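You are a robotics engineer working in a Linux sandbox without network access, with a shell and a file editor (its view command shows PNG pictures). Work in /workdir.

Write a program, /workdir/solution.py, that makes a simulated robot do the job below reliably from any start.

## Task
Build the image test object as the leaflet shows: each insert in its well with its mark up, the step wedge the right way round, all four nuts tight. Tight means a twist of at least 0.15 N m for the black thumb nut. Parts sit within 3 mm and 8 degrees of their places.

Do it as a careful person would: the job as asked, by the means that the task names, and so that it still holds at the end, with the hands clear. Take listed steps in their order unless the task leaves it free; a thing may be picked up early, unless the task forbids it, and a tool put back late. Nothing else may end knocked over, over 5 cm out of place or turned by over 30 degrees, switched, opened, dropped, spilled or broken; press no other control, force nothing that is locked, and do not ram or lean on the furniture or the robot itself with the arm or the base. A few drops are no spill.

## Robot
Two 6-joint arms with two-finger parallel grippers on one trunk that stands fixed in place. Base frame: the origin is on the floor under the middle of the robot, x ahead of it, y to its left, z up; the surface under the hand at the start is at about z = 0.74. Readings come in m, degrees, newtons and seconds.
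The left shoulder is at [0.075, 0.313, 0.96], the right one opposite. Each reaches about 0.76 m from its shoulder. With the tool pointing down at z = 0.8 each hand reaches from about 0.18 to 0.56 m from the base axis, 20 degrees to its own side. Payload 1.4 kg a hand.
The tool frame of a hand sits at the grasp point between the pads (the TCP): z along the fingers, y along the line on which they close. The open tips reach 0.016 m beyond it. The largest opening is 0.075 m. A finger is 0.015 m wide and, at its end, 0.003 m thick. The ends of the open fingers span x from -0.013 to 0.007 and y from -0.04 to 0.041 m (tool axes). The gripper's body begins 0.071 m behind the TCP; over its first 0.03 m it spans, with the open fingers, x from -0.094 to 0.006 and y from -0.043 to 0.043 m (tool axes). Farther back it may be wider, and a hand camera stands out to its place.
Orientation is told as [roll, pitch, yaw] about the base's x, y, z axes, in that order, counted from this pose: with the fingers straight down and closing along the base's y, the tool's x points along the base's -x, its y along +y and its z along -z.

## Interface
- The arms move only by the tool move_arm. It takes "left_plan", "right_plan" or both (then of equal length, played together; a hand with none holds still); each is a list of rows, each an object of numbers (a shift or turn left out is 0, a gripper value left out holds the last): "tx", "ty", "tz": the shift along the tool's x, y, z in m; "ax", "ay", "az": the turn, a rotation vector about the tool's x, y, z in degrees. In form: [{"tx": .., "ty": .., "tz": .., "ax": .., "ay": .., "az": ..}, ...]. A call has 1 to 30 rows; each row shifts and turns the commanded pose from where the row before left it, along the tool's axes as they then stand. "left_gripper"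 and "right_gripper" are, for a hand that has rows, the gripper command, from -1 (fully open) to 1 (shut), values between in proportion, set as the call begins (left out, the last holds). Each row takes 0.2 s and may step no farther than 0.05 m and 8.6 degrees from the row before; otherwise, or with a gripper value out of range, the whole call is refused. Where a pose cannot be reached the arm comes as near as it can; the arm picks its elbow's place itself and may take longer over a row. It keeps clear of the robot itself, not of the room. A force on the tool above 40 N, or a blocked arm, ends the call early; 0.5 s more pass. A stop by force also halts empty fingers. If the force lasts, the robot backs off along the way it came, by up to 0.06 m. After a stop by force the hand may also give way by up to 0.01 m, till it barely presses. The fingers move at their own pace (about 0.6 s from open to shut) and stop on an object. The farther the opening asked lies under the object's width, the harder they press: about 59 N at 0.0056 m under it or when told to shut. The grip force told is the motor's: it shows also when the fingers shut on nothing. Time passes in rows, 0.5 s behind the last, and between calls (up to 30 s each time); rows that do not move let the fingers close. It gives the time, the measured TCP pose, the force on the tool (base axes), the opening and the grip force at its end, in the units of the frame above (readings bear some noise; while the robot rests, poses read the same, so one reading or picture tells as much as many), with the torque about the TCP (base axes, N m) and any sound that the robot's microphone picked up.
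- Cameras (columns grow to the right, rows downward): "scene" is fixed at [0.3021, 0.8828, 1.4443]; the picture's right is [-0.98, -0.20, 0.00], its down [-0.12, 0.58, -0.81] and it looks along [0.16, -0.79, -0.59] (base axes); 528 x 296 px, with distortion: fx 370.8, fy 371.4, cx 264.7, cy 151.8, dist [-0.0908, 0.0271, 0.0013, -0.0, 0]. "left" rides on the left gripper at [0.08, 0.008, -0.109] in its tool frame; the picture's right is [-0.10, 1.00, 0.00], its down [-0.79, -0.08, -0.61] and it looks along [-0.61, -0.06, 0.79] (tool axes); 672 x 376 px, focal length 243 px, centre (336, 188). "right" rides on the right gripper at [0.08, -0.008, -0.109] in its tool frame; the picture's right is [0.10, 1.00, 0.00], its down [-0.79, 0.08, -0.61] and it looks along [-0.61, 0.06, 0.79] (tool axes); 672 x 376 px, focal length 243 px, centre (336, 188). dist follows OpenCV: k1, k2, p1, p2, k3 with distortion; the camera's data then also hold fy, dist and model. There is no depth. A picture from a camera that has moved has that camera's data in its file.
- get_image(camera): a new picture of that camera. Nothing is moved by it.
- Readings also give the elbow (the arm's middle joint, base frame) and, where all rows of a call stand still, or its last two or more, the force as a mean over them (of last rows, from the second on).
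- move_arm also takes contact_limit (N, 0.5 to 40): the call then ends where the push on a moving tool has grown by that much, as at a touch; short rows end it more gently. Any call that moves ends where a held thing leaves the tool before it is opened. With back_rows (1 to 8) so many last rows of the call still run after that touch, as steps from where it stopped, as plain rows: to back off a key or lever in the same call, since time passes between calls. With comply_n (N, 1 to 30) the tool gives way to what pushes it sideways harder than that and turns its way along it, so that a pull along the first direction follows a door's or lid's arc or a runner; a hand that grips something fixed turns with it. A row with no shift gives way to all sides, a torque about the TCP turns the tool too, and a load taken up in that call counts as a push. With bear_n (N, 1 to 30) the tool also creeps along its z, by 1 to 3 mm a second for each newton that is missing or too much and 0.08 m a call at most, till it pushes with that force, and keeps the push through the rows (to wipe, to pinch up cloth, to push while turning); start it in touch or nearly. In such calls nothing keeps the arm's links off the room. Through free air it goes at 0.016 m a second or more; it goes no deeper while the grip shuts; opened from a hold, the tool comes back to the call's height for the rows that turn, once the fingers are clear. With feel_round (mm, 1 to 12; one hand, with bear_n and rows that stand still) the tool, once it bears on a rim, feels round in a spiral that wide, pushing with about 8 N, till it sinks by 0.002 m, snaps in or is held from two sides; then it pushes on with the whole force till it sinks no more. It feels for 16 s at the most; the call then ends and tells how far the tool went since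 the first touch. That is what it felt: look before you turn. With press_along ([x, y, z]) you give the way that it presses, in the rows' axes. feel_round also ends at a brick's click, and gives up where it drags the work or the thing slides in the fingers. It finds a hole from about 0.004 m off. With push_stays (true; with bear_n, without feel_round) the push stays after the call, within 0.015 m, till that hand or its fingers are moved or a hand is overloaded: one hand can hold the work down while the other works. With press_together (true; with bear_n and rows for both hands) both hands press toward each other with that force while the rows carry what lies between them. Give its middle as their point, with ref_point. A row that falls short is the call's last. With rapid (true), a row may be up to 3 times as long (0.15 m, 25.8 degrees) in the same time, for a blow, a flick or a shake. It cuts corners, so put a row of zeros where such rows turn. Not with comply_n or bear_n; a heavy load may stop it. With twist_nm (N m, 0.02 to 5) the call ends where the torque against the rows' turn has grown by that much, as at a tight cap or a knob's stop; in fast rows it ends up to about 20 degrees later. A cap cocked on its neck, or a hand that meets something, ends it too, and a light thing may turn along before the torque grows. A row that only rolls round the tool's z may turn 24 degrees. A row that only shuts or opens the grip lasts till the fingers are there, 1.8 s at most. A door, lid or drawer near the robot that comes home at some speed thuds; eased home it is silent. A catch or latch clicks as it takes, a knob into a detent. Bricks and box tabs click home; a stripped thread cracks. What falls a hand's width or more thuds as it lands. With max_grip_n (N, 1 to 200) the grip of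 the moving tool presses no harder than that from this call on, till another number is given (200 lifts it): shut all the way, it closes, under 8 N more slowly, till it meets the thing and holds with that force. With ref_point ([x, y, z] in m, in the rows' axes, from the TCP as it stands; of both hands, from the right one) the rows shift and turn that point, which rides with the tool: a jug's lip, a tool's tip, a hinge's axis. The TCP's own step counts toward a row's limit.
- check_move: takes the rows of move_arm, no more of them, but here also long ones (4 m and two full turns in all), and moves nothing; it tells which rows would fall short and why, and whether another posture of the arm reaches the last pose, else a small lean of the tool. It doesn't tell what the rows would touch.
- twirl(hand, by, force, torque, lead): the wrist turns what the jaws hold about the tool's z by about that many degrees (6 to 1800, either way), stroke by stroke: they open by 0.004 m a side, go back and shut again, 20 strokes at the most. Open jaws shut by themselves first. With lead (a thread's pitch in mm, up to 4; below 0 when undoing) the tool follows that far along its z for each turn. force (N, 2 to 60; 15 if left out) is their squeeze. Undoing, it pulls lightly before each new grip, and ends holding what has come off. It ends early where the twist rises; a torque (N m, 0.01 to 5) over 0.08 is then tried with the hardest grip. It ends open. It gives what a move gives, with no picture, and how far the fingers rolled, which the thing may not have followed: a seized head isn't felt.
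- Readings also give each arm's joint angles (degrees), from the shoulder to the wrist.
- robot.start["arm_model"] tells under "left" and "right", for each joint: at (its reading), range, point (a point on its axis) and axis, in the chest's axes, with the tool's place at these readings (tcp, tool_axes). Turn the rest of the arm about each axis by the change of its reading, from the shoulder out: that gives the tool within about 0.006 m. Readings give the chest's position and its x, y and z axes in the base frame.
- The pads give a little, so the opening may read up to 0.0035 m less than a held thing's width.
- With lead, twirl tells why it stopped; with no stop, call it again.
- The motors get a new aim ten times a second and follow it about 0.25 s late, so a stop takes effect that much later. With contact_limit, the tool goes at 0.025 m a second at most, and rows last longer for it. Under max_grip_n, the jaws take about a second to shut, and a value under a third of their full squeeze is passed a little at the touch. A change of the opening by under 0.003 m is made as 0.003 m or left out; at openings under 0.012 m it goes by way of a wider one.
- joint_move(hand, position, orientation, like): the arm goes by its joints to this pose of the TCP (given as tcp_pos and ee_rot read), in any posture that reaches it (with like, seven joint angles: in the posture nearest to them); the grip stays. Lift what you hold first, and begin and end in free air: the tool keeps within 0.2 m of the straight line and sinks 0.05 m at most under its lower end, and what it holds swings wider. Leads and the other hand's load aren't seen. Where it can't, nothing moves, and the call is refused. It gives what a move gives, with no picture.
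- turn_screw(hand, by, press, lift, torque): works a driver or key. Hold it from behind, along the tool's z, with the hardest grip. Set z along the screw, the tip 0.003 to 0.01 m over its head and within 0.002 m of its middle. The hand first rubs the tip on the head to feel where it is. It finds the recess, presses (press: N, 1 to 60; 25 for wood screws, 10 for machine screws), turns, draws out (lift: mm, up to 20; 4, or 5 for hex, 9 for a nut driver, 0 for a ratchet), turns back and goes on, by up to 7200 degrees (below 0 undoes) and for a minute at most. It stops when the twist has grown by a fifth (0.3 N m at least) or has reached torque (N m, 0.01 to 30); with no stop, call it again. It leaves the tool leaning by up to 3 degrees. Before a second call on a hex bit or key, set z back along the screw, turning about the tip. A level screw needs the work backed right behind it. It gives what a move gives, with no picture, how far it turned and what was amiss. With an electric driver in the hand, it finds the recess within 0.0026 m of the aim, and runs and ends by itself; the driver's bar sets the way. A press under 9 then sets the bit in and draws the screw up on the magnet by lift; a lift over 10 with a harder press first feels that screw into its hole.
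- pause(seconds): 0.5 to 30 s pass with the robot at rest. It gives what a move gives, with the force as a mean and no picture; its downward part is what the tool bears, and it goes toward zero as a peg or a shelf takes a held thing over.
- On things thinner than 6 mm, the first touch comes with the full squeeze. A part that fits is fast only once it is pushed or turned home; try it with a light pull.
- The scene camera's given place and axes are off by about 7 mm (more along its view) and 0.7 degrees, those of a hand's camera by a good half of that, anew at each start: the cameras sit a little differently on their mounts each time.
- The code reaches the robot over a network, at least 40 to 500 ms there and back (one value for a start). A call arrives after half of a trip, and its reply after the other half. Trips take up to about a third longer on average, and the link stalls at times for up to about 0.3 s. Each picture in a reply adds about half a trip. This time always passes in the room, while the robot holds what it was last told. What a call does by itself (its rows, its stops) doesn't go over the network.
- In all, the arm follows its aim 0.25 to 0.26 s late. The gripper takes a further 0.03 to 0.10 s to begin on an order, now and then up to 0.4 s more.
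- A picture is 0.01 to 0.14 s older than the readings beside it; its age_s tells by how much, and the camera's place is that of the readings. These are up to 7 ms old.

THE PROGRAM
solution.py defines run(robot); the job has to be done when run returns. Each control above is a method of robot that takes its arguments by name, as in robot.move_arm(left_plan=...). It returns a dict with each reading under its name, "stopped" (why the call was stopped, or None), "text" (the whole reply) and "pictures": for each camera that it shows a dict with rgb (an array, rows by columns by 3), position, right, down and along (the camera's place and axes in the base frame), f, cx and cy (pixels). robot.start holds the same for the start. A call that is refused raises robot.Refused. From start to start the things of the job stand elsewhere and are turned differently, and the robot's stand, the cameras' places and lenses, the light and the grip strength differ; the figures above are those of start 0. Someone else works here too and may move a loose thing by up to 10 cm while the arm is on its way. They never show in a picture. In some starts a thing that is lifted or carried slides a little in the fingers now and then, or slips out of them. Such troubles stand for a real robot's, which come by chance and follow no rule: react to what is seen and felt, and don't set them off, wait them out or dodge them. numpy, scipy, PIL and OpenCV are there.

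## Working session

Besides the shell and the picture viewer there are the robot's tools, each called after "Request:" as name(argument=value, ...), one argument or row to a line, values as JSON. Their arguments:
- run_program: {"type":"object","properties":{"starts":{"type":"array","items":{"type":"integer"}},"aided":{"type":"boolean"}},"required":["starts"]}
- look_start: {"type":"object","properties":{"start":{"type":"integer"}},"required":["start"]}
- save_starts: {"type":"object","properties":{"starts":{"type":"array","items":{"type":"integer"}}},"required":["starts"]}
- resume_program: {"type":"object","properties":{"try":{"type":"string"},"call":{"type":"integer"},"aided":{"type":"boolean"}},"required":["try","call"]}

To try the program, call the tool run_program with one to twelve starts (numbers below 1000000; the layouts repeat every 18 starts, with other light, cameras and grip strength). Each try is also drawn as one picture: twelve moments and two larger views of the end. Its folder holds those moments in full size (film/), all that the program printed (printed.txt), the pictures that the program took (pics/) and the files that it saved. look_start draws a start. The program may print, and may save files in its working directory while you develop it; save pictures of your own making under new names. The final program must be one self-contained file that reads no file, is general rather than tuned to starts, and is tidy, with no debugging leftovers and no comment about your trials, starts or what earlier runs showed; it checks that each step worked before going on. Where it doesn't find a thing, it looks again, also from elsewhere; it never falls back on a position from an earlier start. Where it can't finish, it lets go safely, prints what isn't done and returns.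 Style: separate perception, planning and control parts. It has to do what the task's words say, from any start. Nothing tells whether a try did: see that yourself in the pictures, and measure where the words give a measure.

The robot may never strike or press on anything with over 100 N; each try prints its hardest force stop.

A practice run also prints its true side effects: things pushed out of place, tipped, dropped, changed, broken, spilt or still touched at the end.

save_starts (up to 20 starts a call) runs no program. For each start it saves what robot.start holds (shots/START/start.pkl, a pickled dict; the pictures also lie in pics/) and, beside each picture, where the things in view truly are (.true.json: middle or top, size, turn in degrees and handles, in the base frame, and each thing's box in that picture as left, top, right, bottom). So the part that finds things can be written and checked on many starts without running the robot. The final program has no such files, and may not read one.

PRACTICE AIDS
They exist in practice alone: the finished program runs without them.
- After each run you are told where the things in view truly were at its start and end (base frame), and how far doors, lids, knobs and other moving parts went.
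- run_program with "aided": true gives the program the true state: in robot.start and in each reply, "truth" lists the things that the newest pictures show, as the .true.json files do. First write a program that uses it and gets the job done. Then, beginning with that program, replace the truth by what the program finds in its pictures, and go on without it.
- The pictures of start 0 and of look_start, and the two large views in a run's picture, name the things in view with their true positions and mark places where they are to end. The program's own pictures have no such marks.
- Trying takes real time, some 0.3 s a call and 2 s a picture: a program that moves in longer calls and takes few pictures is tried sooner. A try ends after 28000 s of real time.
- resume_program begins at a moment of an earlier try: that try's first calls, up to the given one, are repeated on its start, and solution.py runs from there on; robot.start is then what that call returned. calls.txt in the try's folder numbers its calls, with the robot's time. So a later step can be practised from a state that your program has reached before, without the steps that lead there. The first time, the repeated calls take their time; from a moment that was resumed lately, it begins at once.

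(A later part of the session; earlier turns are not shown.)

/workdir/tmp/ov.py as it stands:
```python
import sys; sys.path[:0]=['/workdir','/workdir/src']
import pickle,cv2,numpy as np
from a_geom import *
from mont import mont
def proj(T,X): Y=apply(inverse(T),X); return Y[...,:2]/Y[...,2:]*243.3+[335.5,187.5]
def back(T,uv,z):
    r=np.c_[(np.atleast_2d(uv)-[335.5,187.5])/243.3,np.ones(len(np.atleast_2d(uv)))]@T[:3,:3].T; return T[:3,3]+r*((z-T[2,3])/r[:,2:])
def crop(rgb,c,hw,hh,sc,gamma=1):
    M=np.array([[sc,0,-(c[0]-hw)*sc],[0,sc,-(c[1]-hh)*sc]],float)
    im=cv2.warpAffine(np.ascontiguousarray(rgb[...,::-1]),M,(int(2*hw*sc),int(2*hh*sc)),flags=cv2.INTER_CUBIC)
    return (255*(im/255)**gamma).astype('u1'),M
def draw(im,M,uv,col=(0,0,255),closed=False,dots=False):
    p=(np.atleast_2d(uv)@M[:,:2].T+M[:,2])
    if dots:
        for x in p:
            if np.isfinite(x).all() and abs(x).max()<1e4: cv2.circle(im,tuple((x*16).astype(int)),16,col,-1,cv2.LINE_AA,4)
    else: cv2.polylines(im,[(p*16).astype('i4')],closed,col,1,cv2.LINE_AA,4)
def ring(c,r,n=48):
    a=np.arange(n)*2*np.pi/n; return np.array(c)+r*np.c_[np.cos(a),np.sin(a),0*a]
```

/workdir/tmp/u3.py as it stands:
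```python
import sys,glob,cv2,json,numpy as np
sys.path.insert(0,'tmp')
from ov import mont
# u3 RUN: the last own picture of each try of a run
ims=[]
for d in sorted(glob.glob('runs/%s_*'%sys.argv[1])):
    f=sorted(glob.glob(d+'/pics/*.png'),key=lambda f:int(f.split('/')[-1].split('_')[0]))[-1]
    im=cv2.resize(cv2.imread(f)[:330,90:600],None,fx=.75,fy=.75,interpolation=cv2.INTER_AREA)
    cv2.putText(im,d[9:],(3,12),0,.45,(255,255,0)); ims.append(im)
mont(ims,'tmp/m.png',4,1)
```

View /workdir/runs/061_start424102/film.png

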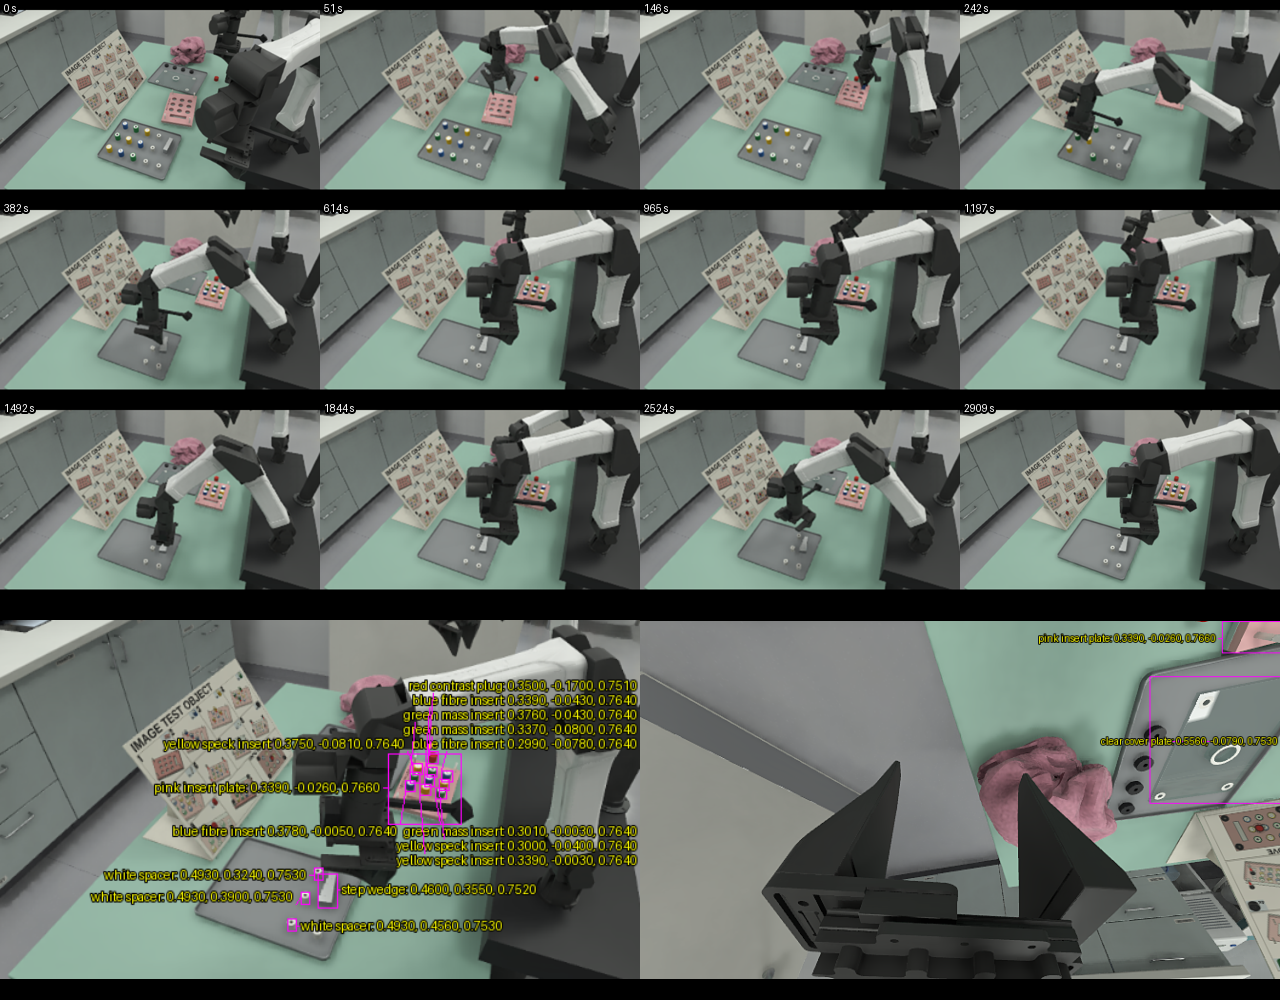

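```bash
cd /workdir && python3 tmp/u3.py 061; rm -f dev.txt; ls -la tmp/m.png
```

```text
-rw-r--r-- 1 agent agent 1553238 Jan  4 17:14 tmp/m.png
```

View /workdir/tmp/m.png

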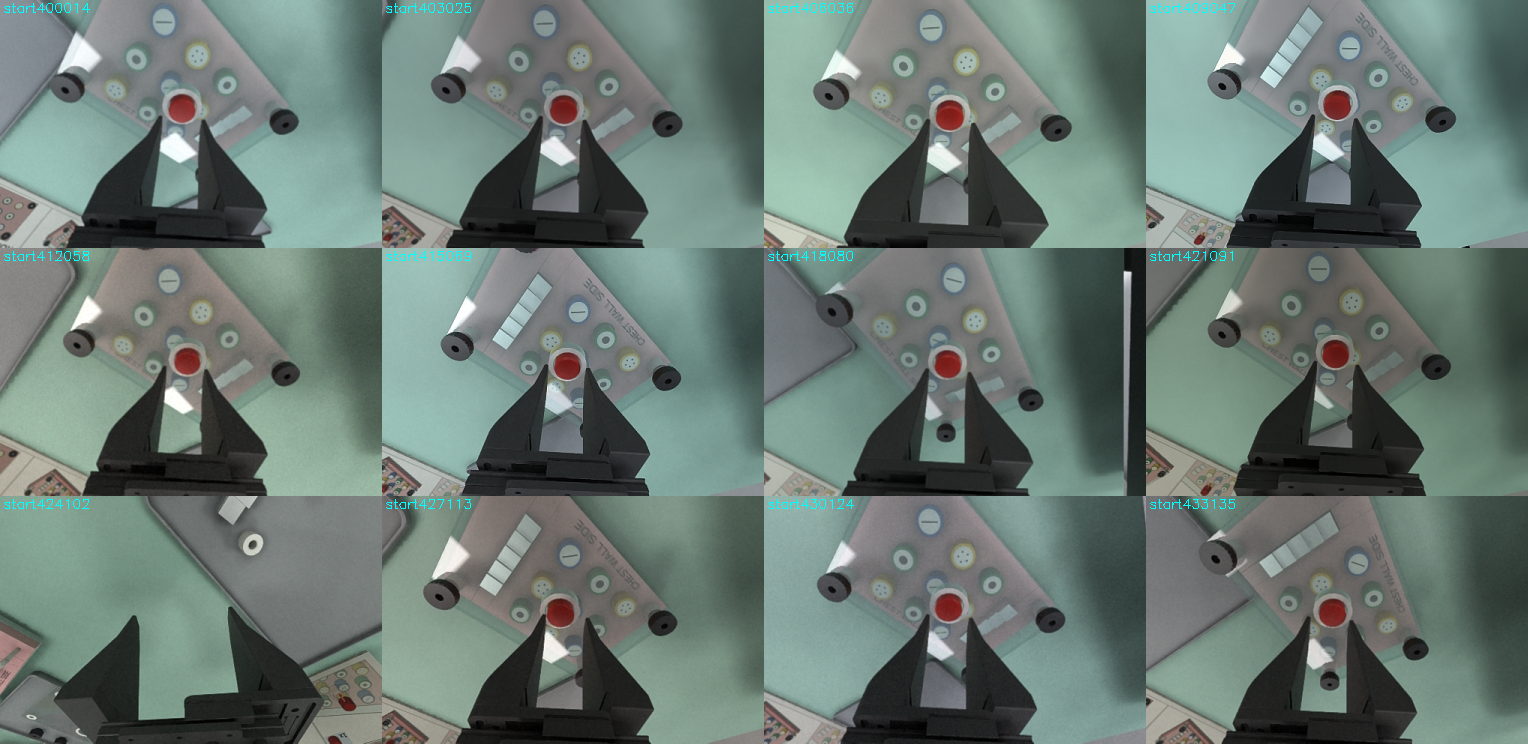

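```bash
cd /workdir && cat src/head.txt src/i_job.py
```

```text
"""Builds the image test object as its leaflet shows.

Both arms calibrate themselves on the pink plate and map the table with their hand cameras. One of
them slides the plate within reach. Then the parts go on in the leaflet's order: nine inserts, the
step wedge, four spacers, the cover, four thumb nuts and the plug. Each part is looked at before it
is taken, in the fingers, and in its seat; a part that has moved, slipped or fallen is sought anew.

The file has three parts after the geometry that they share: perception, planning and control.
"""

from h_arm import *
# ----------------------------------------------------------------------------
# Control: the job
# ----------------------------------------------------------------------------

TOUR = [(75, 0.19, 0), (25, 0.15, 0), (10, 0.16, 35), (-25, 0.2, 0), (-75, 0.17, 0)]
SURVEY = [(0.3, 0.1, 0.27, 0), (0.3, 0.33, 0.25, 0), (0.48, 0.27, 0.22, 55), (0.6, 0.37, 0.2, 0),
          (0.6, 0.17, 0.2, 0), (0.48, 0.27, 0.22, -55)]
OVER_STUDS = STUD_HEIGHT + 0.008
CLEAR_HEIGHT = PLATE_TOP + 0.07
NUT_GRIP, NUT_OPENING = 25, NUT.width + 0.016
SNUG, TIGHT = 0.24, 0.33


class Job:
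    """Builds the test object.

    toured holds where the plate lay when each arm was last calibrated, and berth where it was last brought.
    """

    def __init__(self, robot):
        self.arms = {arm.model: arm for arm in (Arm(robot, "right"), Arm(robot, "left"))}
        self.bench, self.toured, self.berth, self.done, self.active = Bench(), {}, None, [], None

    # Looking around

    def park(self, arm):
        if np.abs(arm.joints - PARK).max() > 5:
            arm.travel(PARK, self.bench.blocks())

    def use(self, arm):
        """Gets the other arm out of the way, and this one calibrated where the plate now lies."""
        for other in self.arms.values():
            if other is not arm:
                self.park(other)
        self.active = arm
        if plate_shift(self.toured[arm], self.bench.plate) > 0.06:
            self.tour(arm)
        return arm

    def look_at(self, arm, target, height, swing, tilt=0):
        """A view of target; None if the arm cannot give one."""
        blocks = self.bench.blocks()
        joints = viewpoint(arm.model, blocks, target, height, swing, tilt)
        if joints is None:
            return None
        with contextlib.suppress(OutOfReach):
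            arm.travel(joints, blocks, None if arm.held else OPEN)
        return arm.find_held(arm.look()) if arm.held else arm.look()

    def tour(self, arm):
        """Calibrates an arm by views of the plate from several sides, and returns these.

        The other arm's tour tells where the plate lies, unless it has moved since.
        """
        bench, model = self.bench, arm.model
        anchor = next((plate for other, plate in self.toured.items()
                       if other is not arm and plate_shift(plate, bench.plate) < 0.06), None)
        for _ in range(3):
            sightings, views = [], []
            for swing, height, tilt in TOUR:
                view = self.look_at(arm, bench.plate[:3, 3], height, swing, tilt)
                fit = view and bench.track_plate(view)
                if fit:
                    sightings.append((arm.joints, inverse(view.camera) @ fit.pose, fit.deviation))
                    bench.plate = model.calibrate(sightings, anchor)
                    views.append(view)
            if len(views) > 2 and model.misfit < 1.6:
                break
            anchor = None
        else:
            raise Setback(f"the {arm.hand} arm could not be calibrated")
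        for view, (joints, _, _) in zip(views, sightings):
            view.camera = model.camera(joints)
        model.known += [(sighting, bench.plate) for sighting in sightings]
        self.toured[arm] = bench.plate
        return views

    def survey(self, arm):
        views = [self.look_at(arm, np.array([x, arm.model.side * y, TABLE]), height, swing)
                 for x, y, height, swing in SURVEY]
        return list(filter(None, views))

    def get_bearings(self):
        bench, views = self.bench, []
        for arm, other in itertools.permutations(self.arms.values()):
            self.park(other)
            self.active = arm
            for swing in (30, -10, 60):
                arm.travel(viewpoint(arm.model, bench.blocks(), WORK_CENTRE, 0.27, swing), bench.blocks())
                if arm.tune_camera() and bench.track_plate(arm.look(), 0.2):
                    break
            else:
                raise Setback("the pink plate was not found")
            views += self.tour(arm) + self.survey(arm)
        for view in views:
            bench.ground.add(view)
        bench.ground.clear(bench.plate)
        bench.observe(views)
        for kind in KINDS:
            self.search(kind, next((part.pose[:3, 3] for part in bench.likeliest(kind)), WORK_CENTRE))

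    def find_plate(self, arm):
        """Finds the plate from where the hand is, or else from elsewhere; tells whether it lies as it did."""
        bench, before, joints = self.bench, self.bench.plate, arm.joints
        if not bench.track_plate(arm.find_held(arm.look()) if arm.held else arm.look()):
            views = (self.look_at(arm, before[:3, 3], 0.22, swing) for swing in (0, 50, -50))
            if not any(view and bench.track_plate(view) for view in views):
                raise Setback("the pink plate was lost from sight")
        still = plate_shift(before, bench.plate) < 0.012
        if still and arm.joints is not joints:
            arm.travel(joints, bench.blocks())
        return still

    def approach(self, arm, goal, width=None):
        """Goes to the tool pose that goal gives over the plate, and follows the plate if it has moved."""
        for _ in range(3):
            arm.travel(goal(), self.bench.blocks(), width)
            if self.find_plate(arm):
                return
        raise Setback("the pink plate does not lie still")

    # The plate

    def bring_plate(self):
        """Slides the plate to where the arms reach all its open seats, unless it still lies there."""
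        if self.berth is not None and plate_shift(self.berth, self.bench.plate) < 0.025:
            return
        for _ in range(5):
            places = plate_route(self.bench, self.arms)
            choice = places and choose_haul(self.bench, self.arms, places)
            if not choice:
                break
            self.haul(self.use(self.arms[choice[0]]), *choice[1:])
        self.berth = self.bench.plate

    def haul(self, arm, handle, hold, plates):
        """Takes the plate by a handle and slides it. By a web, the hand also bears some of its weight."""
        bench, opening, planned = self.bench, handle.width + 0.017, self.bench.plate
        self.approach(arm, lambda: shifted(bench.plate @ hold, UP * (OVER_STUDS + WELL_DEPTH)), opening)
        arm.slide(shifted(bench.plate @ hold, UP * (handle.height - handle.grip + 0.008)), free=True)
        if not self.find_plate(arm) or plate_shift(planned, bench.plate) > 0.02:
            raise Setback("the pink plate has moved")
        start = bench.plate @ hold
        arm.slide(shifted(start, UP * (handle.height - handle.grip + 0.006)), start, pace=0.005)
        arm.close(40)
        if not arm.holds(handle.width):
            raise Setback(f"the fingers missed the {handle.name}")
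        tools = [shifted(plate @ hold, UP * (bench.plate[2, 3] - PLATE_TOP)) for plate in plates]
        steps = np.diff([tool[:3, 3] for tool in [start] + tools], axis=0)
        pushes = 2.5 * steps / np.maximum(np.linalg.norm(steps, axis=1, keepdims=True), 0.003)
        try:
            arm.trace(tools, push=pushes + 3.5 * UP * (handle is WEB), relax=False)
        finally:
            arm.release(opening)
            bench.plate = levelled(arm.tool @ inverse(hold), PLATE_TOP)
            arm.rise(0.06)
            self.find_plate(arm)

    # Taking and putting

    def plan(self, parts, seat):
        """The first of some parts that can be taken, and how: the arm, the opening, the grasp, and
        where to set the part down if it cannot go straight to its seat."""
        for room, part in itertools.product((TAKING, TAKING / 2), parts):
            choice = (choose_righting(self.bench, self.arms, part, room) if part.fallen
                      else choose_grasp(self.bench, self.arms, part, seat, room))
            if choice:
                return part, self.arms[choice[0]], part.kind.across(choice[1]) + room, *choice[1:]
        for part in parts:
            part.doubt()
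        raise Setback(f"no {seat.kind.name} can be reached" if parts else f"no {seat.kind.name} was found")

    def take(self, seat):
        """Picks up a part for a seat. Returns the arm, and where to set the part down if it must be."""
        bench, kind = self.bench, seat.kind
        parts = sorted(bench.likeliest(kind), key=lambda part: apart(part.pose, bench.plate))
        for _ in range(4):
            part, arm, opening, grasp, spot = self.plan(parts, seat)
            planned, over = part.pose, UP * headroom(kind, part.pose, part.pose @ grasp)
            self.use(arm).travel(shifted(planned @ grasp, over + 0.012 * UP), bench.blocks(), opening)
            if not bench.confirm(arm.look(), part) and part.doubts < 2:
                part.doubt()
                raise Setback(f"the {kind.name} is not where it was")
            if apart(part.pose, planned) < 0.013 and np.linalg.norm(difference(part.pose, planned)[3:]) < 10:
                break
        else:
            raise Setback(f"the {kind.name} does not lie still")
        tool, width = part.pose @ grasp, kind.across(grasp)
        arm.slide(shifted(tool, over + 0.008 * UP), tool, pace=0.008, free=True)
        if arm.tool[2, 3] > tool[2, 3] + 0.003:
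            arm.slide(shifted(tool, -0.001 * UP), pace=0.003, width=width + LEAVING)
        arm.close()
        if not arm.holds(width):
            part.doubt()
            raise Setback(f"the fingers missed the {kind.name}")
        arm.held, arm.grip = part, inverse(arm.tool) @ part.pose
        arm.grip[1, 3] = -arm.grip[1, 2] * (kind.grip + 0.005 - kind.height / 2) * (not part.fallen)
        bench.parts.remove(part)
        return arm, spot

    def let_go(self, arm):
        """Opens the fingers a little and lifts them clear of the part, which it returns."""
        part, kind, frame = arm.held, arm.held.kind, arm.tool @ arm.grip
        part.pose, part.views, part.seat = kind.settled(frame), [], None
        arm.release(arm.held_width + LEAVING)
        arm.rise(headroom(kind, frame, arm.tool) + 0.018)
        return part

    def set_down(self, arm, spot):
        """Sets the held part on the table."""
        arm.travel(shifted(spot @ inverse(arm.grip), UP * 0.015), self.bench.blocks())
        arm.slide(shifted(spot @ inverse(arm.grip), -0.003 * UP), pace=0.006)
        self.bench.parts.append(self.let_go(arm))

    def seated_tool(self, arm, seat):
        """The tool's pose with the held part home in a seat."""
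        bench, kind, frame = self.bench, seat.kind, self.bench.home(seat)
        if kind is NUT:
            spin = stroke(arm.model, frame, bench.blocks())[1] - bearing(inverse(arm.grip)[:3, 1]) + 90
        else:
            spin = choose_spin(arm.model, kind, arm.grip, frame, bench.blocks())
        if spin is None:
            raise Setback(f"the {kind.name} cannot be put in as it is held")
        return lambda rise=0.0: shifted(spun(bench.plate @ seat.frame, spin) @ inverse(arm.grip), rise * UP)

    def put(self, arm, seat):
        """Lowers the held part into its seat."""
        kind, tool = seat.kind, self.seated_tool(arm, seat)
        high = max(OVER_STUDS - seat.frame[2, 3] + kind.height / 2, seat.depth + 0.009)
        for attempt in range(4 if kind is NUT else 3):
            self.approach(arm, lambda: tool(high))
            arm.slide(tool(seat.depth + 0.007), tool(seat.depth + 0.004), free=True)
            arm.press([tool(seat.depth + rise / 1000) for rise in (2.5, 1, -0.5, -1.5, -2, -2, -2, -2)],
                      np.array([0, 0, 0, 1, 4, 7, 10, 11]) / 1000)
            if self.screw(arm, seat, tool, attempt > 0) if kind is NUT else self.sink(arm, seat, tool):
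                return
        raise Setback(f"the {kind.name} did not go in")

    def sink(self, arm, seat, tool):
        """Feels round where the part may bear on a rim, and takes it home once it is in; tells whether it is."""
        def rise():
            return arm.tool[2, 3] - tool()[2, 3]

        def feel_round():
            arm.press([shifted(tool(rise()), 0.006 * share * heading(1440 * share))
                       for share in np.linspace(0, 1, 30)], 0.008)

        if rise() > seat.depth - 0.005 or seat.kind is WEDGE:
            feel_round()
        if rise() > seat.depth - 0.004:
            return False
        if rise() > 0.001:
            arm.slide(shifted(arm.tool, -UP * (rise() + 0.004)), pace=0.008)
        if rise() > 0.003:
            feel_round()
        return rise() < 0.004 and apart(arm.tool, tool()) < 0.007

    def screw(self, arm, seat, tool, seek):
        """Gives the nut a first turn, with seek after feeling round for the stud; tells whether the thread holds it."""
        frame = self.bench.plate @ seat.frame
        _, first, last = stroke(arm.model, self.bench.home(seat), self.bench.blocks())
        down = tool(arm.tool[2, 3] - tool()[2, 3])
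        if seek:
            arm.press([shifted(down, 0.004 * math.sin(math.pi * share) * heading(1080 * share))
                       for share in np.linspace(0, 1, 20)], 0.01)
        arm.press(rolls(down, frame, last - first), 0.011, rapid=True)
        before = arm.tool
        arm.slide(shifted(before, 0.012 * UP), pace=0.006)
        threaded = arm.tool[2, 3] - before[2, 3] < 0.0043 + 0.001 * arm.load
        if threaded:
            arm.slide(before)
        return threaded

    def inspect(self, arm, seat):
        """Makes sure that a seat's part is home, if need be by looking from elsewhere too.

        A part that is not there, or sits badly and is no nut, leaves the seat open again.
        """
        bench, seen, lodgings = self.bench, False, []
        for swing in (None, 40, -40):
            view = arm.look() if swing is None else self.look_at(arm, (bench.plate @ seat.frame)[:3, 3], 0.15, swing)
            if view and bench.track_plate(view):
                seen, lodging = True, bench.lodging(view, seat)
                lodgings += [] if lodging is None else [lodging]
                if lodgings and np.median([seat.flaw(lodging) for lodging in lodgings]) < 1:
                    return
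        if seen and not (lodgings and seat.kind is NUT):
            bench.filled.remove(seat)
            bench.parts += [Part(seat.kind, bench.plate @ seat.frame @ lodging, 1.0, seat) for lodging in lodgings[:1]]
            seat.play *= 1.5
        raise Setback(f"the {seat.kind.name} is not home in its seat")

    # The nuts

    @contextlib.contextmanager
    def at_nut(self, arm, seat, share):
        """Has the open fingers around the nut on a stud, so far through a stroke, and lifts them off afterwards.

        Gives the tool's pose, the nut's frame and the angle of a stroke.
        """
        bench = self.bench
        _, first, last = stroke(arm.model, bench.home(seat), bench.blocks())
        grasp = seat.frame @ grasp_pose(NUT, first + share * (last - first), 0)
        self.approach(arm, lambda: shifted(bench.plate @ grasp, 0.028 * UP), NUT_OPENING)
        arm.slide(shifted(bench.plate @ grasp, 0.024 * UP), bench.plate @ grasp, free=True)
        yield bench.plate @ grasp, bench.plate @ seat.frame, last - first
        arm.release(NUT_OPENING)
        arm.rise(0.03)

    def run_down(self, arm, seat):
        """Turns the nut on a stud in quick strokes till it resists."""
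        with self.at_nut(arm, seat, 0) as (tool, frame, angle), contextlib.suppress(Setback):
            onward = rolls(tool, frame, angle)
            for _ in range(16):
                arm.close(NUT_GRIP)
                if not arm.holds(NUT.width) or arm.twist(onward, 0.004, SNUG, rapid=True):
                    break
                arm.trace([arm.tool] + rolls(onward[-1], frame, -angle), width=NUT_OPENING, rapid=True, relax=False)

    def pull_tight(self, arm, seat):
        """Turns the nut on a stud slowly, with the hardest grip, till it stands the twist."""
        with self.at_nut(arm, seat, 0.5) as (_, frame, _):
            arm.close(200)
            tight = arm.twist([rolls(arm.tool, frame, -angle)[-1] for angle in range(1, 29)], 0.0, TIGHT)
            if not (tight and arm.holds(NUT.width)):
                raise Setback("the nut is not tight yet")

    def tighten(self, seat):
        """Tightens the nut on a stud, with the arm at work unless the other does it much more easily."""
        frame, blocks = self.bench.home(seat), self.bench.blocks()
        arm = self.use(self.arms[min(self.arms, key=lambda model: stroke(model, frame, blocks)[0]
                                     - (model is self.active.model))])
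        self.run_down(arm, seat)
        self.inspect(arm, seat)
        self.pull_tight(arm, seat)

    # Setbacks

    def close_ups(self, point):
        arm = min(self.arms.values(), key=lambda arm: arm.model.distance(point))
        return [(arm, point * (1, 1, 0) + UP * TABLE, 0.19, swing) for swing in (0, 60, -60)]

    def search(self, kind, near):
        """Looks for parts of a kind till none is missing: around a point, then all over the table,
        and more closely at whatever it has only glimpsed."""
        bench, examined = self.bench, []
        stops = self.close_ups(near) + [
            (self.arms[model], np.array([x, model.side * y, TABLE]), height - 0.03, swing + 20)
            for model in sorted(self.arms, key=lambda model: model.distance(near)) for x, y, height, swing in SURVEY]
        while stops and len(bench.likeliest(kind)) < bench.missing(kind):
            arm, *stop = stops.pop(0)
            view = self.look_at(self.use(arm), *stop)
            if view:
                bench.track_plate(view)
                bench.observe([view], fallen=True)
            for part in bench.parts:
                if part.kind is kind and view in part.views and part not in examined + bench.likeliest(kind):
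                    examined.append(part)
                    stops[:0] = self.close_ups(part.pose[:3, 3])[:2]

    def free_hand(self, arm):
        """Sets down what the fingers still hold, and lifts them clear."""
        bench = self.bench
        if arm.held and arm.holds(arm.held_width):
            kind = arm.held.kind
            frame = kind.settled(arm.tool @ arm.grip)
            hands = [(arm.model, 180 - lean_of(arm.tool))]
            for spot, spin in itertools.product(itertools.islice(free_spots(bench, kind, hands, [frame[:3, 3]]), 8),
                                                (0, 45, -45, 90, -90)):
                goal = kind.resting(spun(spot, spin) @ pose(rotation=frame[:3, :3]), TABLE)
                if effort(arm.model, goal @ inverse(arm.grip), arm.held_width + LEAVING, bench.blocks()) < math.inf:
                    return self.set_down(arm, goal)
            raise Setback(f"there is no room to set the {kind.name} down")
        arm.release(np.clip(arm.width + LEAVING, 0.02, OPEN))
        if arm.tool[2, 3] < CLEAR_HEIGHT - 0.005:
            arm.rise(CLEAR_HEIGHT - arm.tool[2, 3])

    def recover(self, seat):
        """Frees the hand after a setback and looks for a part that is lost, first in its seat."""
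        bench, arm, kind = self.bench, self.active, seat.kind
        tool = arm.tool
        self.free_hand(arm)
        if len(bench.likeliest(kind)) < bench.missing(kind) and apart(tool, bench.plate @ seat.frame) < 0.08:
            if seat not in bench.filled:
                bench.filled.append(seat)
                with contextlib.suppress(Setback):
                    self.inspect(arm, seat)
        self.search(kind, tool[:3, 3])

    # The steps

    def fill(self, seat):
        """Brings a part into a seat, or else to where it can be taken for that."""
        if not self.bench.likeliest(seat.kind):
            self.search(seat.kind, WORK_CENTRE)
        arm, spot = self.take(seat)
        if spot is None:
            self.put(arm, seat)
            self.let_go(arm)
            self.bench.filled.append(seat)
        else:
            self.set_down(arm, spot)

    def finish(self, seat):
        if seat.kind is NUT:
            self.tighten(seat)
        else:
            self.inspect(self.active, seat)
        self.done.append(seat)

    def complete(self, seat):
        """Works on a seat till it is done, and recovers from setbacks."""
        troubled = False
        for _ in range(16):
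            try:
                if troubled:
                    self.recover(seat)
                troubled = False
                self.bring_plate()
                if seat not in self.bench.filled:
                    self.fill(seat)
                if seat in self.bench.filled:
                    self.finish(seat)
                    return
            except Setback as setback:
                print(f"Trying again: {setback}.")
                troubled = True
        raise Setback(f"the {seat.kind.name} could not be put in")

    def withdraw(self):
        """Lets go safely and takes both hands away."""
        for step, arm in itertools.product((self.free_hand, self.park), self.arms.values()):
            with contextlib.suppress(Setback):
                step(arm)

    def steps(self):
        return [self.get_bearings] + [functools.partial(self.complete, seat) for seat in self.bench.seats]


def run(robot):
    job = Job(robot)
    try:
        for step in job.steps():
            step()
    except Setback as setback:
        print(f"Giving up: {setback}.")
    finally:
        job.withdraw()
    left = [seat.kind.name for seat in job.bench.seats if seat not in job.done]
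    print(f"Not done: {', '.join(left)}." if left else "The test object is built and its nuts are tight.")
```

```bash
cd /workdir && cat src/d_parts.py
```

```text
from c_plate import *
# ----------------------------------------------------------------------------
# Perception: the kinds of loose part
# ----------------------------------------------------------------------------

TRAY_FLOOR = 0.744
CELL = 0.0015
GREY_HUE, TABLE_HUE = (0.32, 0.355, 0.325), TABLE_COLOUR / 3


def likeness(colours, hue, tolerance):
    """How like a hue some colours are, whatever their brightness; 0 where out of sight."""
    shares = (colours + 5e-4) / (colours + 5e-4).sum(-1, keepdims=True)
    return np.nan_to_num(np.exp(-(np.linalg.norm(shares - np.float32(hue), axis=-1) / tolerance) ** 4))


def prominence(light):
    """The logarithm of each cell's brightness over that of its surroundings."""
    levels = 40 * np.log(np.nan_to_num(light, nan=0.15) / 0.002 + 1)
    return (levels - cv2.medianBlur(np.uint8(np.minimum(levels, 255)), 41)) / 40


def disc(size):
    return cv2.getStructuringElement(cv2.MORPH_ELLIPSE, (size, size))


def whiteness(colours):
    return likeness(colours, GREY_HUE, 0.09) * np.clip(prominence(colours.min(2)) / 0.8, 0, 1)


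def blackness(colours):
    """Dark spots, without thin lines such as the shadow of a rim."""
    dark = likeness(colours, GREY_HUE, 0.18) * np.clip(-prominence(colours.max(2)) / 1.3, 0, 1)
    return cv2.morphologyEx(dark, cv2.MORPH_OPEN, disc(11))


def peaks(score, least, most=14):
    """Cells whose score is the highest of their neighbourhood, best first."""
    rows, columns = np.nonzero((score == cv2.dilate(score, np.ones((15, 15), np.uint8))) & (score > least))
    return sorted(zip(rows, columns), key=lambda cell: -score[cell])[:most]


def ring_edges(centre, outer, inner, count):
    hole = circle_edges(centre, inner, BLACK, round(count * inner / outer) + 4)
    return np.vstack([circle_edges(centre, outer, WHITE, count), hole])


def floor_height(view, point):
    """The height of the tray or the table near a point, by the colour around it."""
    around = view.from_above((point * (1, 1, 0) + TRAY_FLOOR * UP + 0.024 * spokes(24))[None])
    grey, green = (likeness(around, hue, 0.06).sum() for hue in (GREY_HUE, TABLE_HUE))
    return TRAY_FLOOR if grey >= green else TABLE


class Kind:
    """What all kinds share. A part's frame is at half its height, with z up as it stands.

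    symmetry is the turn after which it looks the same (0: any), width what the fingers span,
    grip how far over its foot they end, sway how far it may tip between them, balance how far
    along its y its weight lies, and top holds the edges that show once it is seated.
    """

    symmetry, weight, balance, neck, sway, hue, reversible = 0, 0.0, 0.0, 0.0, 2.0, GREY_HUE, False
    top = np.zeros((0, 12))

    def __init__(self, name, width, height, grip):
        self.name, self.width, self.height, self.grip = name, width, height, grip

    @property
    def span(self):
        """How far the part reaches from its middle."""
        return np.linalg.norm(self.corners[:, :2], axis=1).max()

    def across(self, grasp):
        """What the fingers span with the tool at a pose in the part's frame."""
        return self.height if abs(grasp[2, 1]) > 0.7 else self.width

    def resting(self, frame, floor):
        return shifted(frame, UP * (floor - apply(frame, self.corners)[:, 2].min()))

    def settled(self, frame):
        """The pose into which the part rocks when it is let go."""
        if abs(frame[2, 2]) < 0.7:
            return lying_pose(frame[:3, 3], bearing(frame[:3, 2]))
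        upright = flat_pose(*frame[:3, 3], yaw_of(frame))
        return upright if frame[2, 2] > 0 or self.reversible else overturned(upright)

    def takes(self, yaws):
        """Whether a hand at these yaws to the part can take it."""
        return np.ones(len(yaws), bool)

    def posts(self, frame):
        """Upright cylinders (x, y, radius, top) that hide what the part hides."""
        return []

    def with_mark(self, view, frame):
        """The frame turned to where the part's mark points."""
        return frame

    def wrong_way_up(self, view, frame):
        """Whether a view belies a pose that fits the part's outline."""
        return False

    def turned_like(self, frame, other):
        """The frame, turned as near to the other as the part's symmetry allows."""
        angle = yaw_of(inverse(frame) @ other) * (max(lean_of(frame), lean_of(other)) < 45)
        return spun(frame, angle - (wrap(angle, self.symmetry) if self.symmetry else 0))

    def rivals(self, frame):
        """Poses that one view alone may confuse with this one."""
        return []

    def slips(self, frame):
        """Poses far from this one in which the same fingers would still hold the part."""
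        return []

    def lodgings(self, depth):
        """Poses, from that of its seat, in which the part may stay on its way in."""
        return [pose(rise * UP) for rise in np.arange(0, depth + 0.002, 0.004)]


class Round(Kind):
    """A cylinder, perhaps with a bore. contrast is how it differs from the ground."""

    def __init__(self, name, radius, height, grip, hue, contrast, bore=0.0, fillet=0.0006):
        super().__init__(name, 2 * radius, height, grip)
        self.radius, self.hue, self.contrast, self.bore, self.fillet = radius, hue, np.array(contrast), bore, fillet
        self.white = hue == GREY_HUE and self.contrast.sum() > 0
        self.corners = np.vstack([radius * spokes(12) + end * UP * height / 2 for end in (-1, 1)])
        self.bulk = self.corners

    def outline(self, eye):
        half = self.height / 2
        return cylinder_edges(eye, self.radius, -half, half, self.fillet, ANY if self.white else self.contrast)

    def shape(self, eye):
        half, rows = self.height / 2, [self.outline(eye)]
        if abs(eye[2]) - half > 0.25 * np.linalg.norm(eye):
            face = (0, 0, math.copysign(half, eye[2]))
            if eye[2] > 0 and len(self.top):
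                rows = [rows[0][rows[0][:, 2] < half - self.fillet], self.top]
            if self.white:
                rows.append(circle_edges(face, self.radius, ANY, 24)[spokes(24) @ eye > self.radius])
            if self.bore:
                rows.append(circle_edges(face, self.bore, BLACK, 12))
        return np.vstack(rows)

    def patches(self, eye):
        """Points of the surface that face the eye, and their hues."""
        around, sight = spokes(24), unit(eye)
        side = [self.radius * out + UP * (self.neck / 2 + (self.height - self.neck) * share)
                for out in around[around @ sight > 0.35] for share in (-0.25, 0, 0.25)]
        end = [0.6 * self.radius * out + UP * math.copysign(self.height / 2, eye[2])
               for out in around if abs(sight[2]) > 0.35]
        end_hue = GREY_HUE if len(self.top) and eye[2] > 0 else self.hue
        return np.array(side + end), np.array([self.hue] * len(side) + [end_hue] * len(end))

    def blocks(self, frame):
        """The room that the part takes, as rows of x, y, yaw, half sizes, rounding and top."""
        axis, top = frame[:3, 2], apply(frame, self.corners)[:, 2].max()
        return [(*frame[:2, 3], bearing(axis), self.height / 2 * math.hypot(*axis[:2]), 0, self.radius, top)]

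    @property
    def reversible(self):
        return not (self.neck or len(self.top))

    def rivals(self, frame):
        return [frame, overturned(frame)] if 25 < lean_of(frame) < 155 and not self.reversible else []

    def posts(self, frame):
        return [(*frame[:2, 3], self.radius, frame[2, 3] + self.height / 2)]

    def guesses(self, view, centre, distance, deck):
        """For each spot that looks like this kind: poses that stand, that have fallen, and that lean on something."""
        rise = self.height * (0.4 if len(self.top) else 0.8)
        grid = level_grid(centre, distance, CELL, (deck or TRAY_FLOOR) + rise)
        colours = view.from_above(grid)
        evidence = (whiteness(colours) if self.white else blackness(colours) if self.hue == GREY_HUE
                    else likeness(colours, self.hue, 0.19))
        for cell in peaks(cv2.GaussianBlur(evidence, (0, 0), 0.7 * self.radius / CELL), 0.13):
            pixel = view.project(grid[cell])
            floor = deck or floor_height(view, view.on_level(pixel, TRAY_FLOOR + 0.008))
            spot = view.on_level(pixel, floor + rise) * (1, 1, 0)
            away = 0.005 * unit((spot - view.eye) * (1, 1, 0))
            standing = [pose(spot + k * away + UP * (floor + self.height / 2)) for k in (0, 1, -1, 2, -2)]
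            middle = view.on_level(pixel, floor + self.radius)
            fallen = [lying_pose(middle, yaw) for yaw in range(0, 180 if self.reversible else 360, 30)]
            leaning = [frame @ pose(rotation=turn((0, tip, 0))) @ pose(shift * UP)
                       for frame in fallen for tip, shift in box((-60, -30, 30, 60), (0, 0.005))]
            yield standing, fallen + ([] if self.reversible else [overturned(frame) for frame in standing]), leaning


class Nut(Round):
    """A thumb nut: a wide head on a thin neck."""

    neck, neck_radius = 0.005, 0.007

    def outline(self, eye):
        half = self.height / 2
        head, neck = (self.radius, self.neck - half, half), (self.neck_radius, -half, self.neck - half)
        outlines = [cylinder_edges(eye, *head, self.fillet, BLACK), cylinder_edges(eye, *neck, self.fillet, BLACK, 24)]
        return np.vstack([rows[~crossing(eye, rows[:, :3], *other)] for rows, other in zip(outlines, (neck, head))])

    def wrong_way_up(self, view, frame):
        """Seen at a slant, the dark bore shows either in the head's upper face or a neck's height above it."""
        slant = math.degrees(math.acos(unit(view.eye - frame[:3, 3])[2]))
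        face = apply(frame, UP * self.neck / 2) + UP * (self.height - self.neck) / 2
        bores = face + np.vstack([0.001 * spokes(8), 0.0022 * spokes(8)]) + np.outer((0, self.neck), UP)[:, None]
        low, high = np.log(sample(view.image, view.project(bores), 0).sum(2) + 1e-3).mean(1)
        neck_up = high - low < 0.01 * (slant - 10)
        return slant > 15 and abs(frame[2, 2]) > 0.95 and neck_up == (frame[2, 2] > 0)


class Insert(Round):
    """An insert. The dark mark on its white label repeats so many times a turn, first at mark_yaw."""

    def __init__(self, name, hue, contrast, repeats=0, mark_yaw=0):
        super().__init__(name, 0.011, 0.028, 0.014, hue, contrast, fillet=0.0012)
        self.repeats, self.mark_yaw, self.symmetry = repeats, mark_yaw, repeats and 360 // repeats
        self.top = circle_edges((0, 0, self.height / 2 - 0.0007), 0.0083, -self.contrast, 24)

    def with_mark(self, view, frame):
        if not self.repeats:
            return frame
        label = level_grid((0, 0), 0.0075, 0.0003, self.height / 2)
        light = sample(view.image, view.project(apply(frame, label)), 0).sum(2) + 1e-6
        ink = 1 - light / cv2.morphologyEx(light, cv2.MORPH_CLOSE, disc(15))
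        spots = label @ (1, 1j, 0)
        wave = ink * np.exp(1j * self.repeats * np.angle(spots) - ((np.abs(spots) - 0.0045) / 0.0018) ** 2)
        return spun(frame, np.degrees(np.angle(wave.sum())) / self.repeats - self.mark_yaw)


class Wedge(Kind):
    """The step wedge, with its high end toward its +y."""

    symmetry, weight, balance, sway = 360, 0.6, 0.004, 4.0
    treads = [(0.0144 * (step - 2), 0.002 + 0.003 * step) for step in range(5)]
    corners = box((-0.008, 0.008), (-0.036, 0.036), (-0.014, 0.014)) - np.outer([0, 1, 0, 0] * 2, 0.012 * UP)
    bulk = filled(corners)
    top = np.vstack([line_edges((side * 0.008, y - 0.006, z), (side * 0.008, y + 0.006, z), (side, 0, 0), ANY, 0.002)
                     for (y, z), side in itertools.product(treads, (1, -1))])

    def takes(self, yaws):
        return yaws % 180 == 90

    def rivals(self, frame):
        return [spun(frame, flip) @ pose((0, 0.0144 * steps, 0)) for flip in (0, 180) for steps in range(-2, 3)]

    def slips(self, frame):
        return [frame @ pose((0, end * shift, 0)) for end in (1, -1) for shift in (0.007, 0.014, 0.021, 0.028)]

    def lodgings(self, depth):
        cocked = [pose((0, end * shift, depth / 2), turn((8 * end, 0, 0)))
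                  for end in (1, -1) for shift in (0.002, 0.004, 0.006, 0.008)]
        return [spun(way, flip) for way in super().lodgings(depth) + cocked for flip in (0, 180)]

    def shape(self, eye):
        """The metal shines, so the edge of a step shows from both ends, now bright and now dark."""
        def across(y, z, side, spacing=np.linalg.norm(eye) / 135):
            return line_edges((-0.006, y, z), (0.006, y, z), (0, side, 0), ANY, spacing)

        rows = [self.top, across(0.036, 0.014, 1)] + [across(y - 0.0072, z - 0.0005, -1) for y, z in self.treads]
        if abs(eye[1]) > 0.05:
            rows.append(across(math.copysign(0.036, eye[1]), -0.014, np.sign(eye[1]), 0.002))
        return np.vstack(rows)

    def patches(self, eye):
        points = np.array([(x, y, z) for y, z in self.treads for x in (-0.004, 0.004)])
        return points, np.array([self.hue] * len(points))

    def blocks(self, frame):
        return [(*frame[:2, 3], bearing(frame[:3, 1]), 0.036, 0.008 + 0.006 * abs(frame[2, 0]), 0,
                 apply(frame, self.corners)[:, 2].max())]

    def posts(self, frame):
        return [(x, y, 0.008, z) for x, y, z in apply(frame, [(0, y, z) for y, z in self.treads])]

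    def guesses(self, view, centre, distance, deck):
        grid = level_grid(centre, distance + 0.05, CELL, (deck or TRAY_FLOOR) + 0.022)
        evidence = whiteness(view.from_above(grid)) ** 0.5
        yaws, scores = range(0, 180, 10), []
        for yaw in yaws:
            x, y, _ = np.moveaxis(np.abs(level_grid((0, 0), 0.048, CELL, 0) @ turn((0, 0, yaw))), 2, 0)
            bar = (x < 0.008) & (y < 0.036)
            rim = (x < 0.016) & (y < 0.046) & ~bar
            scores.append(cv2.filter2D(evidence, -1, np.float32(bar / bar.sum() - rim / rim.sum())))
        for cell in peaks(np.max(scores, 0), 0.2, 4):
            floor = deck or floor_height(view, grid[cell])
            middle = view.on_level(view.project(grid[cell]), floor + 0.022) - 0.008 * UP
            yaw = yaws[np.argmax([score[cell] for score in scores])]
            yield [[flat_pose(*middle, yaw + spin) for spin in (0, 8, -8, 180, 188, 172)]]


class Cover(Kind):
    """The clear cover, which shows only by the white rims of its holes and of its collar."""

    symmetry, weight, sheet = 180, 1.9, 0.006
    holes = np.array([(x, y, -0.0035) for x, y in STUDS])
    corners = box(*np.outer(PLATE_HALF, (-1, 1)), (-0.0095, -0.0035))
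    bulk = filled(corners, 0.008)
    top = np.vstack([ring_edges(hole, 0.0083, 0.0037, 16) for hole in holes]
                    + [ring_edges((0, 0, 0.0095), 0.018, 0.013, 20)])

    def takes(self, yaws):
        """Only so do the rims of two holes show while it is held."""
        return np.abs(wrap(yaws - 90, 180)) < 45

    def shape(self, eye):
        return self.top

    def patches(self, eye):
        points = np.vstack([hole + 0.006 * spokes(6) for hole in self.holes])
        return points, np.array([self.hue] * len(points))

    def blocks(self, frame):
        x, y, z = frame[:3, 3]
        return [(x, y, yaw_of(frame), *PLATE_HALF, 0, z - 0.0035), (x, y, 0, 0, 0, 0.018, z + 0.0095)]

    def posts(self, frame):
        return [(*frame[:2, 3], 0.018, frame[2, 3] + self.height / 2)]

    def pinned(self, view, pixels, levels, rolls):
        """Poses with any two holes on two pixels, each at one of some levels, and rolled about the line between."""
        spots = np.vstack([view.on_level(pixels, level) for level in levels])
        frames = []
        for one, other in itertools.combinations(self.holes[:3], 2):
            first, second = spots[np.argwhere(np.abs(cdist(spots, spots) / np.linalg.norm(other - one) - 1)
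                                              < 0.05 / len(levels) ** 0.4).T]
            along = unit(second - first)
            across = unit(np.cross(UP, along))
            axes = np.tile(np.eye(4), (len(along), 1, 1))
            axes[:, :3] = np.stack([along, across, np.cross(along, across), (first + second) / 2], 2)
            middle = flat_pose(*(one + other) / 2, bearing(other - one))
            frames += [axes @ pose(rotation=turn((roll, 0, 0))) @ inverse(middle) for roll in rolls]
        return np.concatenate(frames)

    def guesses(self, view, centre, distance, deck):
        """Poses, level and tilted, in which the rims of the holes and of the collar fall on white."""
        level = (deck or TRAY_FLOOR) + self.sheet
        grid = level_grid(centre, distance + 0.12, CELL, level)
        evidence = whiteness(view.from_above(grid))
        spots = cv2.GaussianBlur(evidence, (0, 0), 0.006 / CELL) - cv2.GaussianBlur(evidence, (0, 0), 0.012 / CELL)
        pixels = view.project(np.reshape([grid[cell] for cell in peaks(spots, 0.08, 24)], (-1, 3)))

        def shown(image, frames, points):
            placed = points @ frames[:, :3, :3].transpose(0, 2, 1) + frames[:, None, :3, 3]
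            cells = np.round((view.on_level(view.project(placed), level) - grid[0, 0]) / CELL).astype(int)
            return image[tuple(np.clip(cells, 0, len(image) - 1).T[1::-1])]

        def likeliest(frames):
            frames = frames[(frames[:, 2, :3] @ self.corners.T).min(1) + frames[:, 2, 3] > TABLE - 0.008]
            holes = np.minimum(shown(spots, frames, self.holes), 0.15).sum(0)
            rim, bore = (shown(evidence, frames, radius * spokes(8) + UP * self.height / 2).mean(0)
                         for radius in (0.0155, 0.007))
            return list(frames[np.argsort(0.3 * (bore - rim) - holes)[:8]])

        yield (likeliest(self.pinned(view, pixels, *ways))
               for ways in (([level], [0]), (TABLE + np.arange(0.008, 0.1, 0.009), range(-30, 31, 5))))


BLUE = Insert("blue insert", (0.04, 0.21, 0.75), (-0.6, -0.4, 0), repeats=2, mark_yaw=45)
YELLOW = Insert("yellow insert", (0.6, 0.39, 0.01), (0.25, 0.25, -1), repeats=5)
GREEN = Insert("green insert", (0.05, 0.78, 0.17), (-0.5, 0, -0.5))
SPACER = Round("spacer", 0.008, 0.018, 0.006, GREY_HUE, WHITE, bore=0.0034)
NUT = Nut("nut", 0.0122, 0.014, 0.0045, GREY_HUE, BLACK, bore=0.003)
PLUG = Round("red plug", 0.012, 0.022, 0.0135, (0.87, 0.07, 0.06), (0, -0.6, -0.4), fillet=0.002)
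WEDGE = Wedge("step wedge", 0.016, 0.028, 0.013)
COVER = Cover("cover", 0.036, 0.019, 0.0085)
KINDS = [BLUE, YELLOW, GREEN, PLUG, COVER, WEDGE, NUT, SPACER]


class Sighting:
    """A kind of part fitted to a view from a guess, and how well its edges and colours agree.

    Only what lies above a height in the part's frame is taken to show.
    """

    def __init__(self, view, kind, guess, spread, above=-1.0, **options):
        def shape(eye):
            rows = kind.shape(eye)
            return rows[rows[:, 2] > above]

        fit = Fit([view], shape, guess, spread, **options)
        self.view, self.kind, self.quality = view, kind, fit.quality
        self.pose = kind.with_mark(view, fit.pose) if lean_of(fit.pose) < 20 else fit.pose
        if kind.reversible and lean_of(fit.pose) > 110:
            self.pose = overturned(fit.pose)
        self.share = fit.matches[0].share
        points, hues = kind.patches(apply(inverse(fit.pose), view.eye))
        colours = view.from_above(apply(fit.pose, points)[None])[0]
        seen = np.isfinite(colours).all(1) & (points[:, 2] > above)
        tolerance = {WEDGE: 0.1, COVER: 0.1, SPACER: 0.15}.get(kind, 0.22)
        self.colour = likeness(colours[seen], hues[seen], tolerance).sum() / max(seen.sum(), 1)
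        self.score = self.colour * (fit.support - 0.5 * (len(fit.misses) - fit.support))
        self.good = (self.quality > 0.55 and self.colour > 0.7 and self.share > 0.45
                     and not kind.wrong_way_up(view, fit.pose))
        self.range = np.linalg.norm(fit.pose[:3, 3] - view.eye)


def best_sighting(view, kind, guesses, spread, **options):
    sightings = [Sighting(view, kind, guess, spread, **options) for guess in guesses]
    return max(sightings, key=lambda sighting: (sighting.good, sighting.score), default=None)


def detect(view, kind, centre, distance, fallen, deck=None):
    """All good sightings of a kind within about that distance of centre: on the ground, or at a deck's height.

    A part counts as standing unless it fits much better as fallen, and as leaning only if neither fits well.
    """
    lying = [0.006] * 3 + [6] * 3 if kind is COVER else [0.006, 0.006, 0.002, 0.3, 0.3, 20]
    postures = [([0.006, 0.006, 0.002, 0.3, 0.3, 6], 0, 1, 0.85), (lying, 0.68, 1, 0.65),
                ([0.006] * 3 + [15, 15, 20], 0.8 if kind.hue == GREY_HUE else 0.68, 0.87, 0)]
    found = []
    for groups in kind.guesses(view, centre, distance, deck):
        best = None
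        for (spread, least, steepest, enough), guesses in zip(postures if fallen else postures[:1], groups):
            other = best_sighting(view, kind, guesses, spread)
            if other and other.good and other.quality > least and abs(other.pose[2, 2]) <= steepest + 1e-6:
                best = other if not best or other.score > 1.25 * best.score else best
            if best and best.quality > enough:
                break
        found += [best] if best else []
    return found
```

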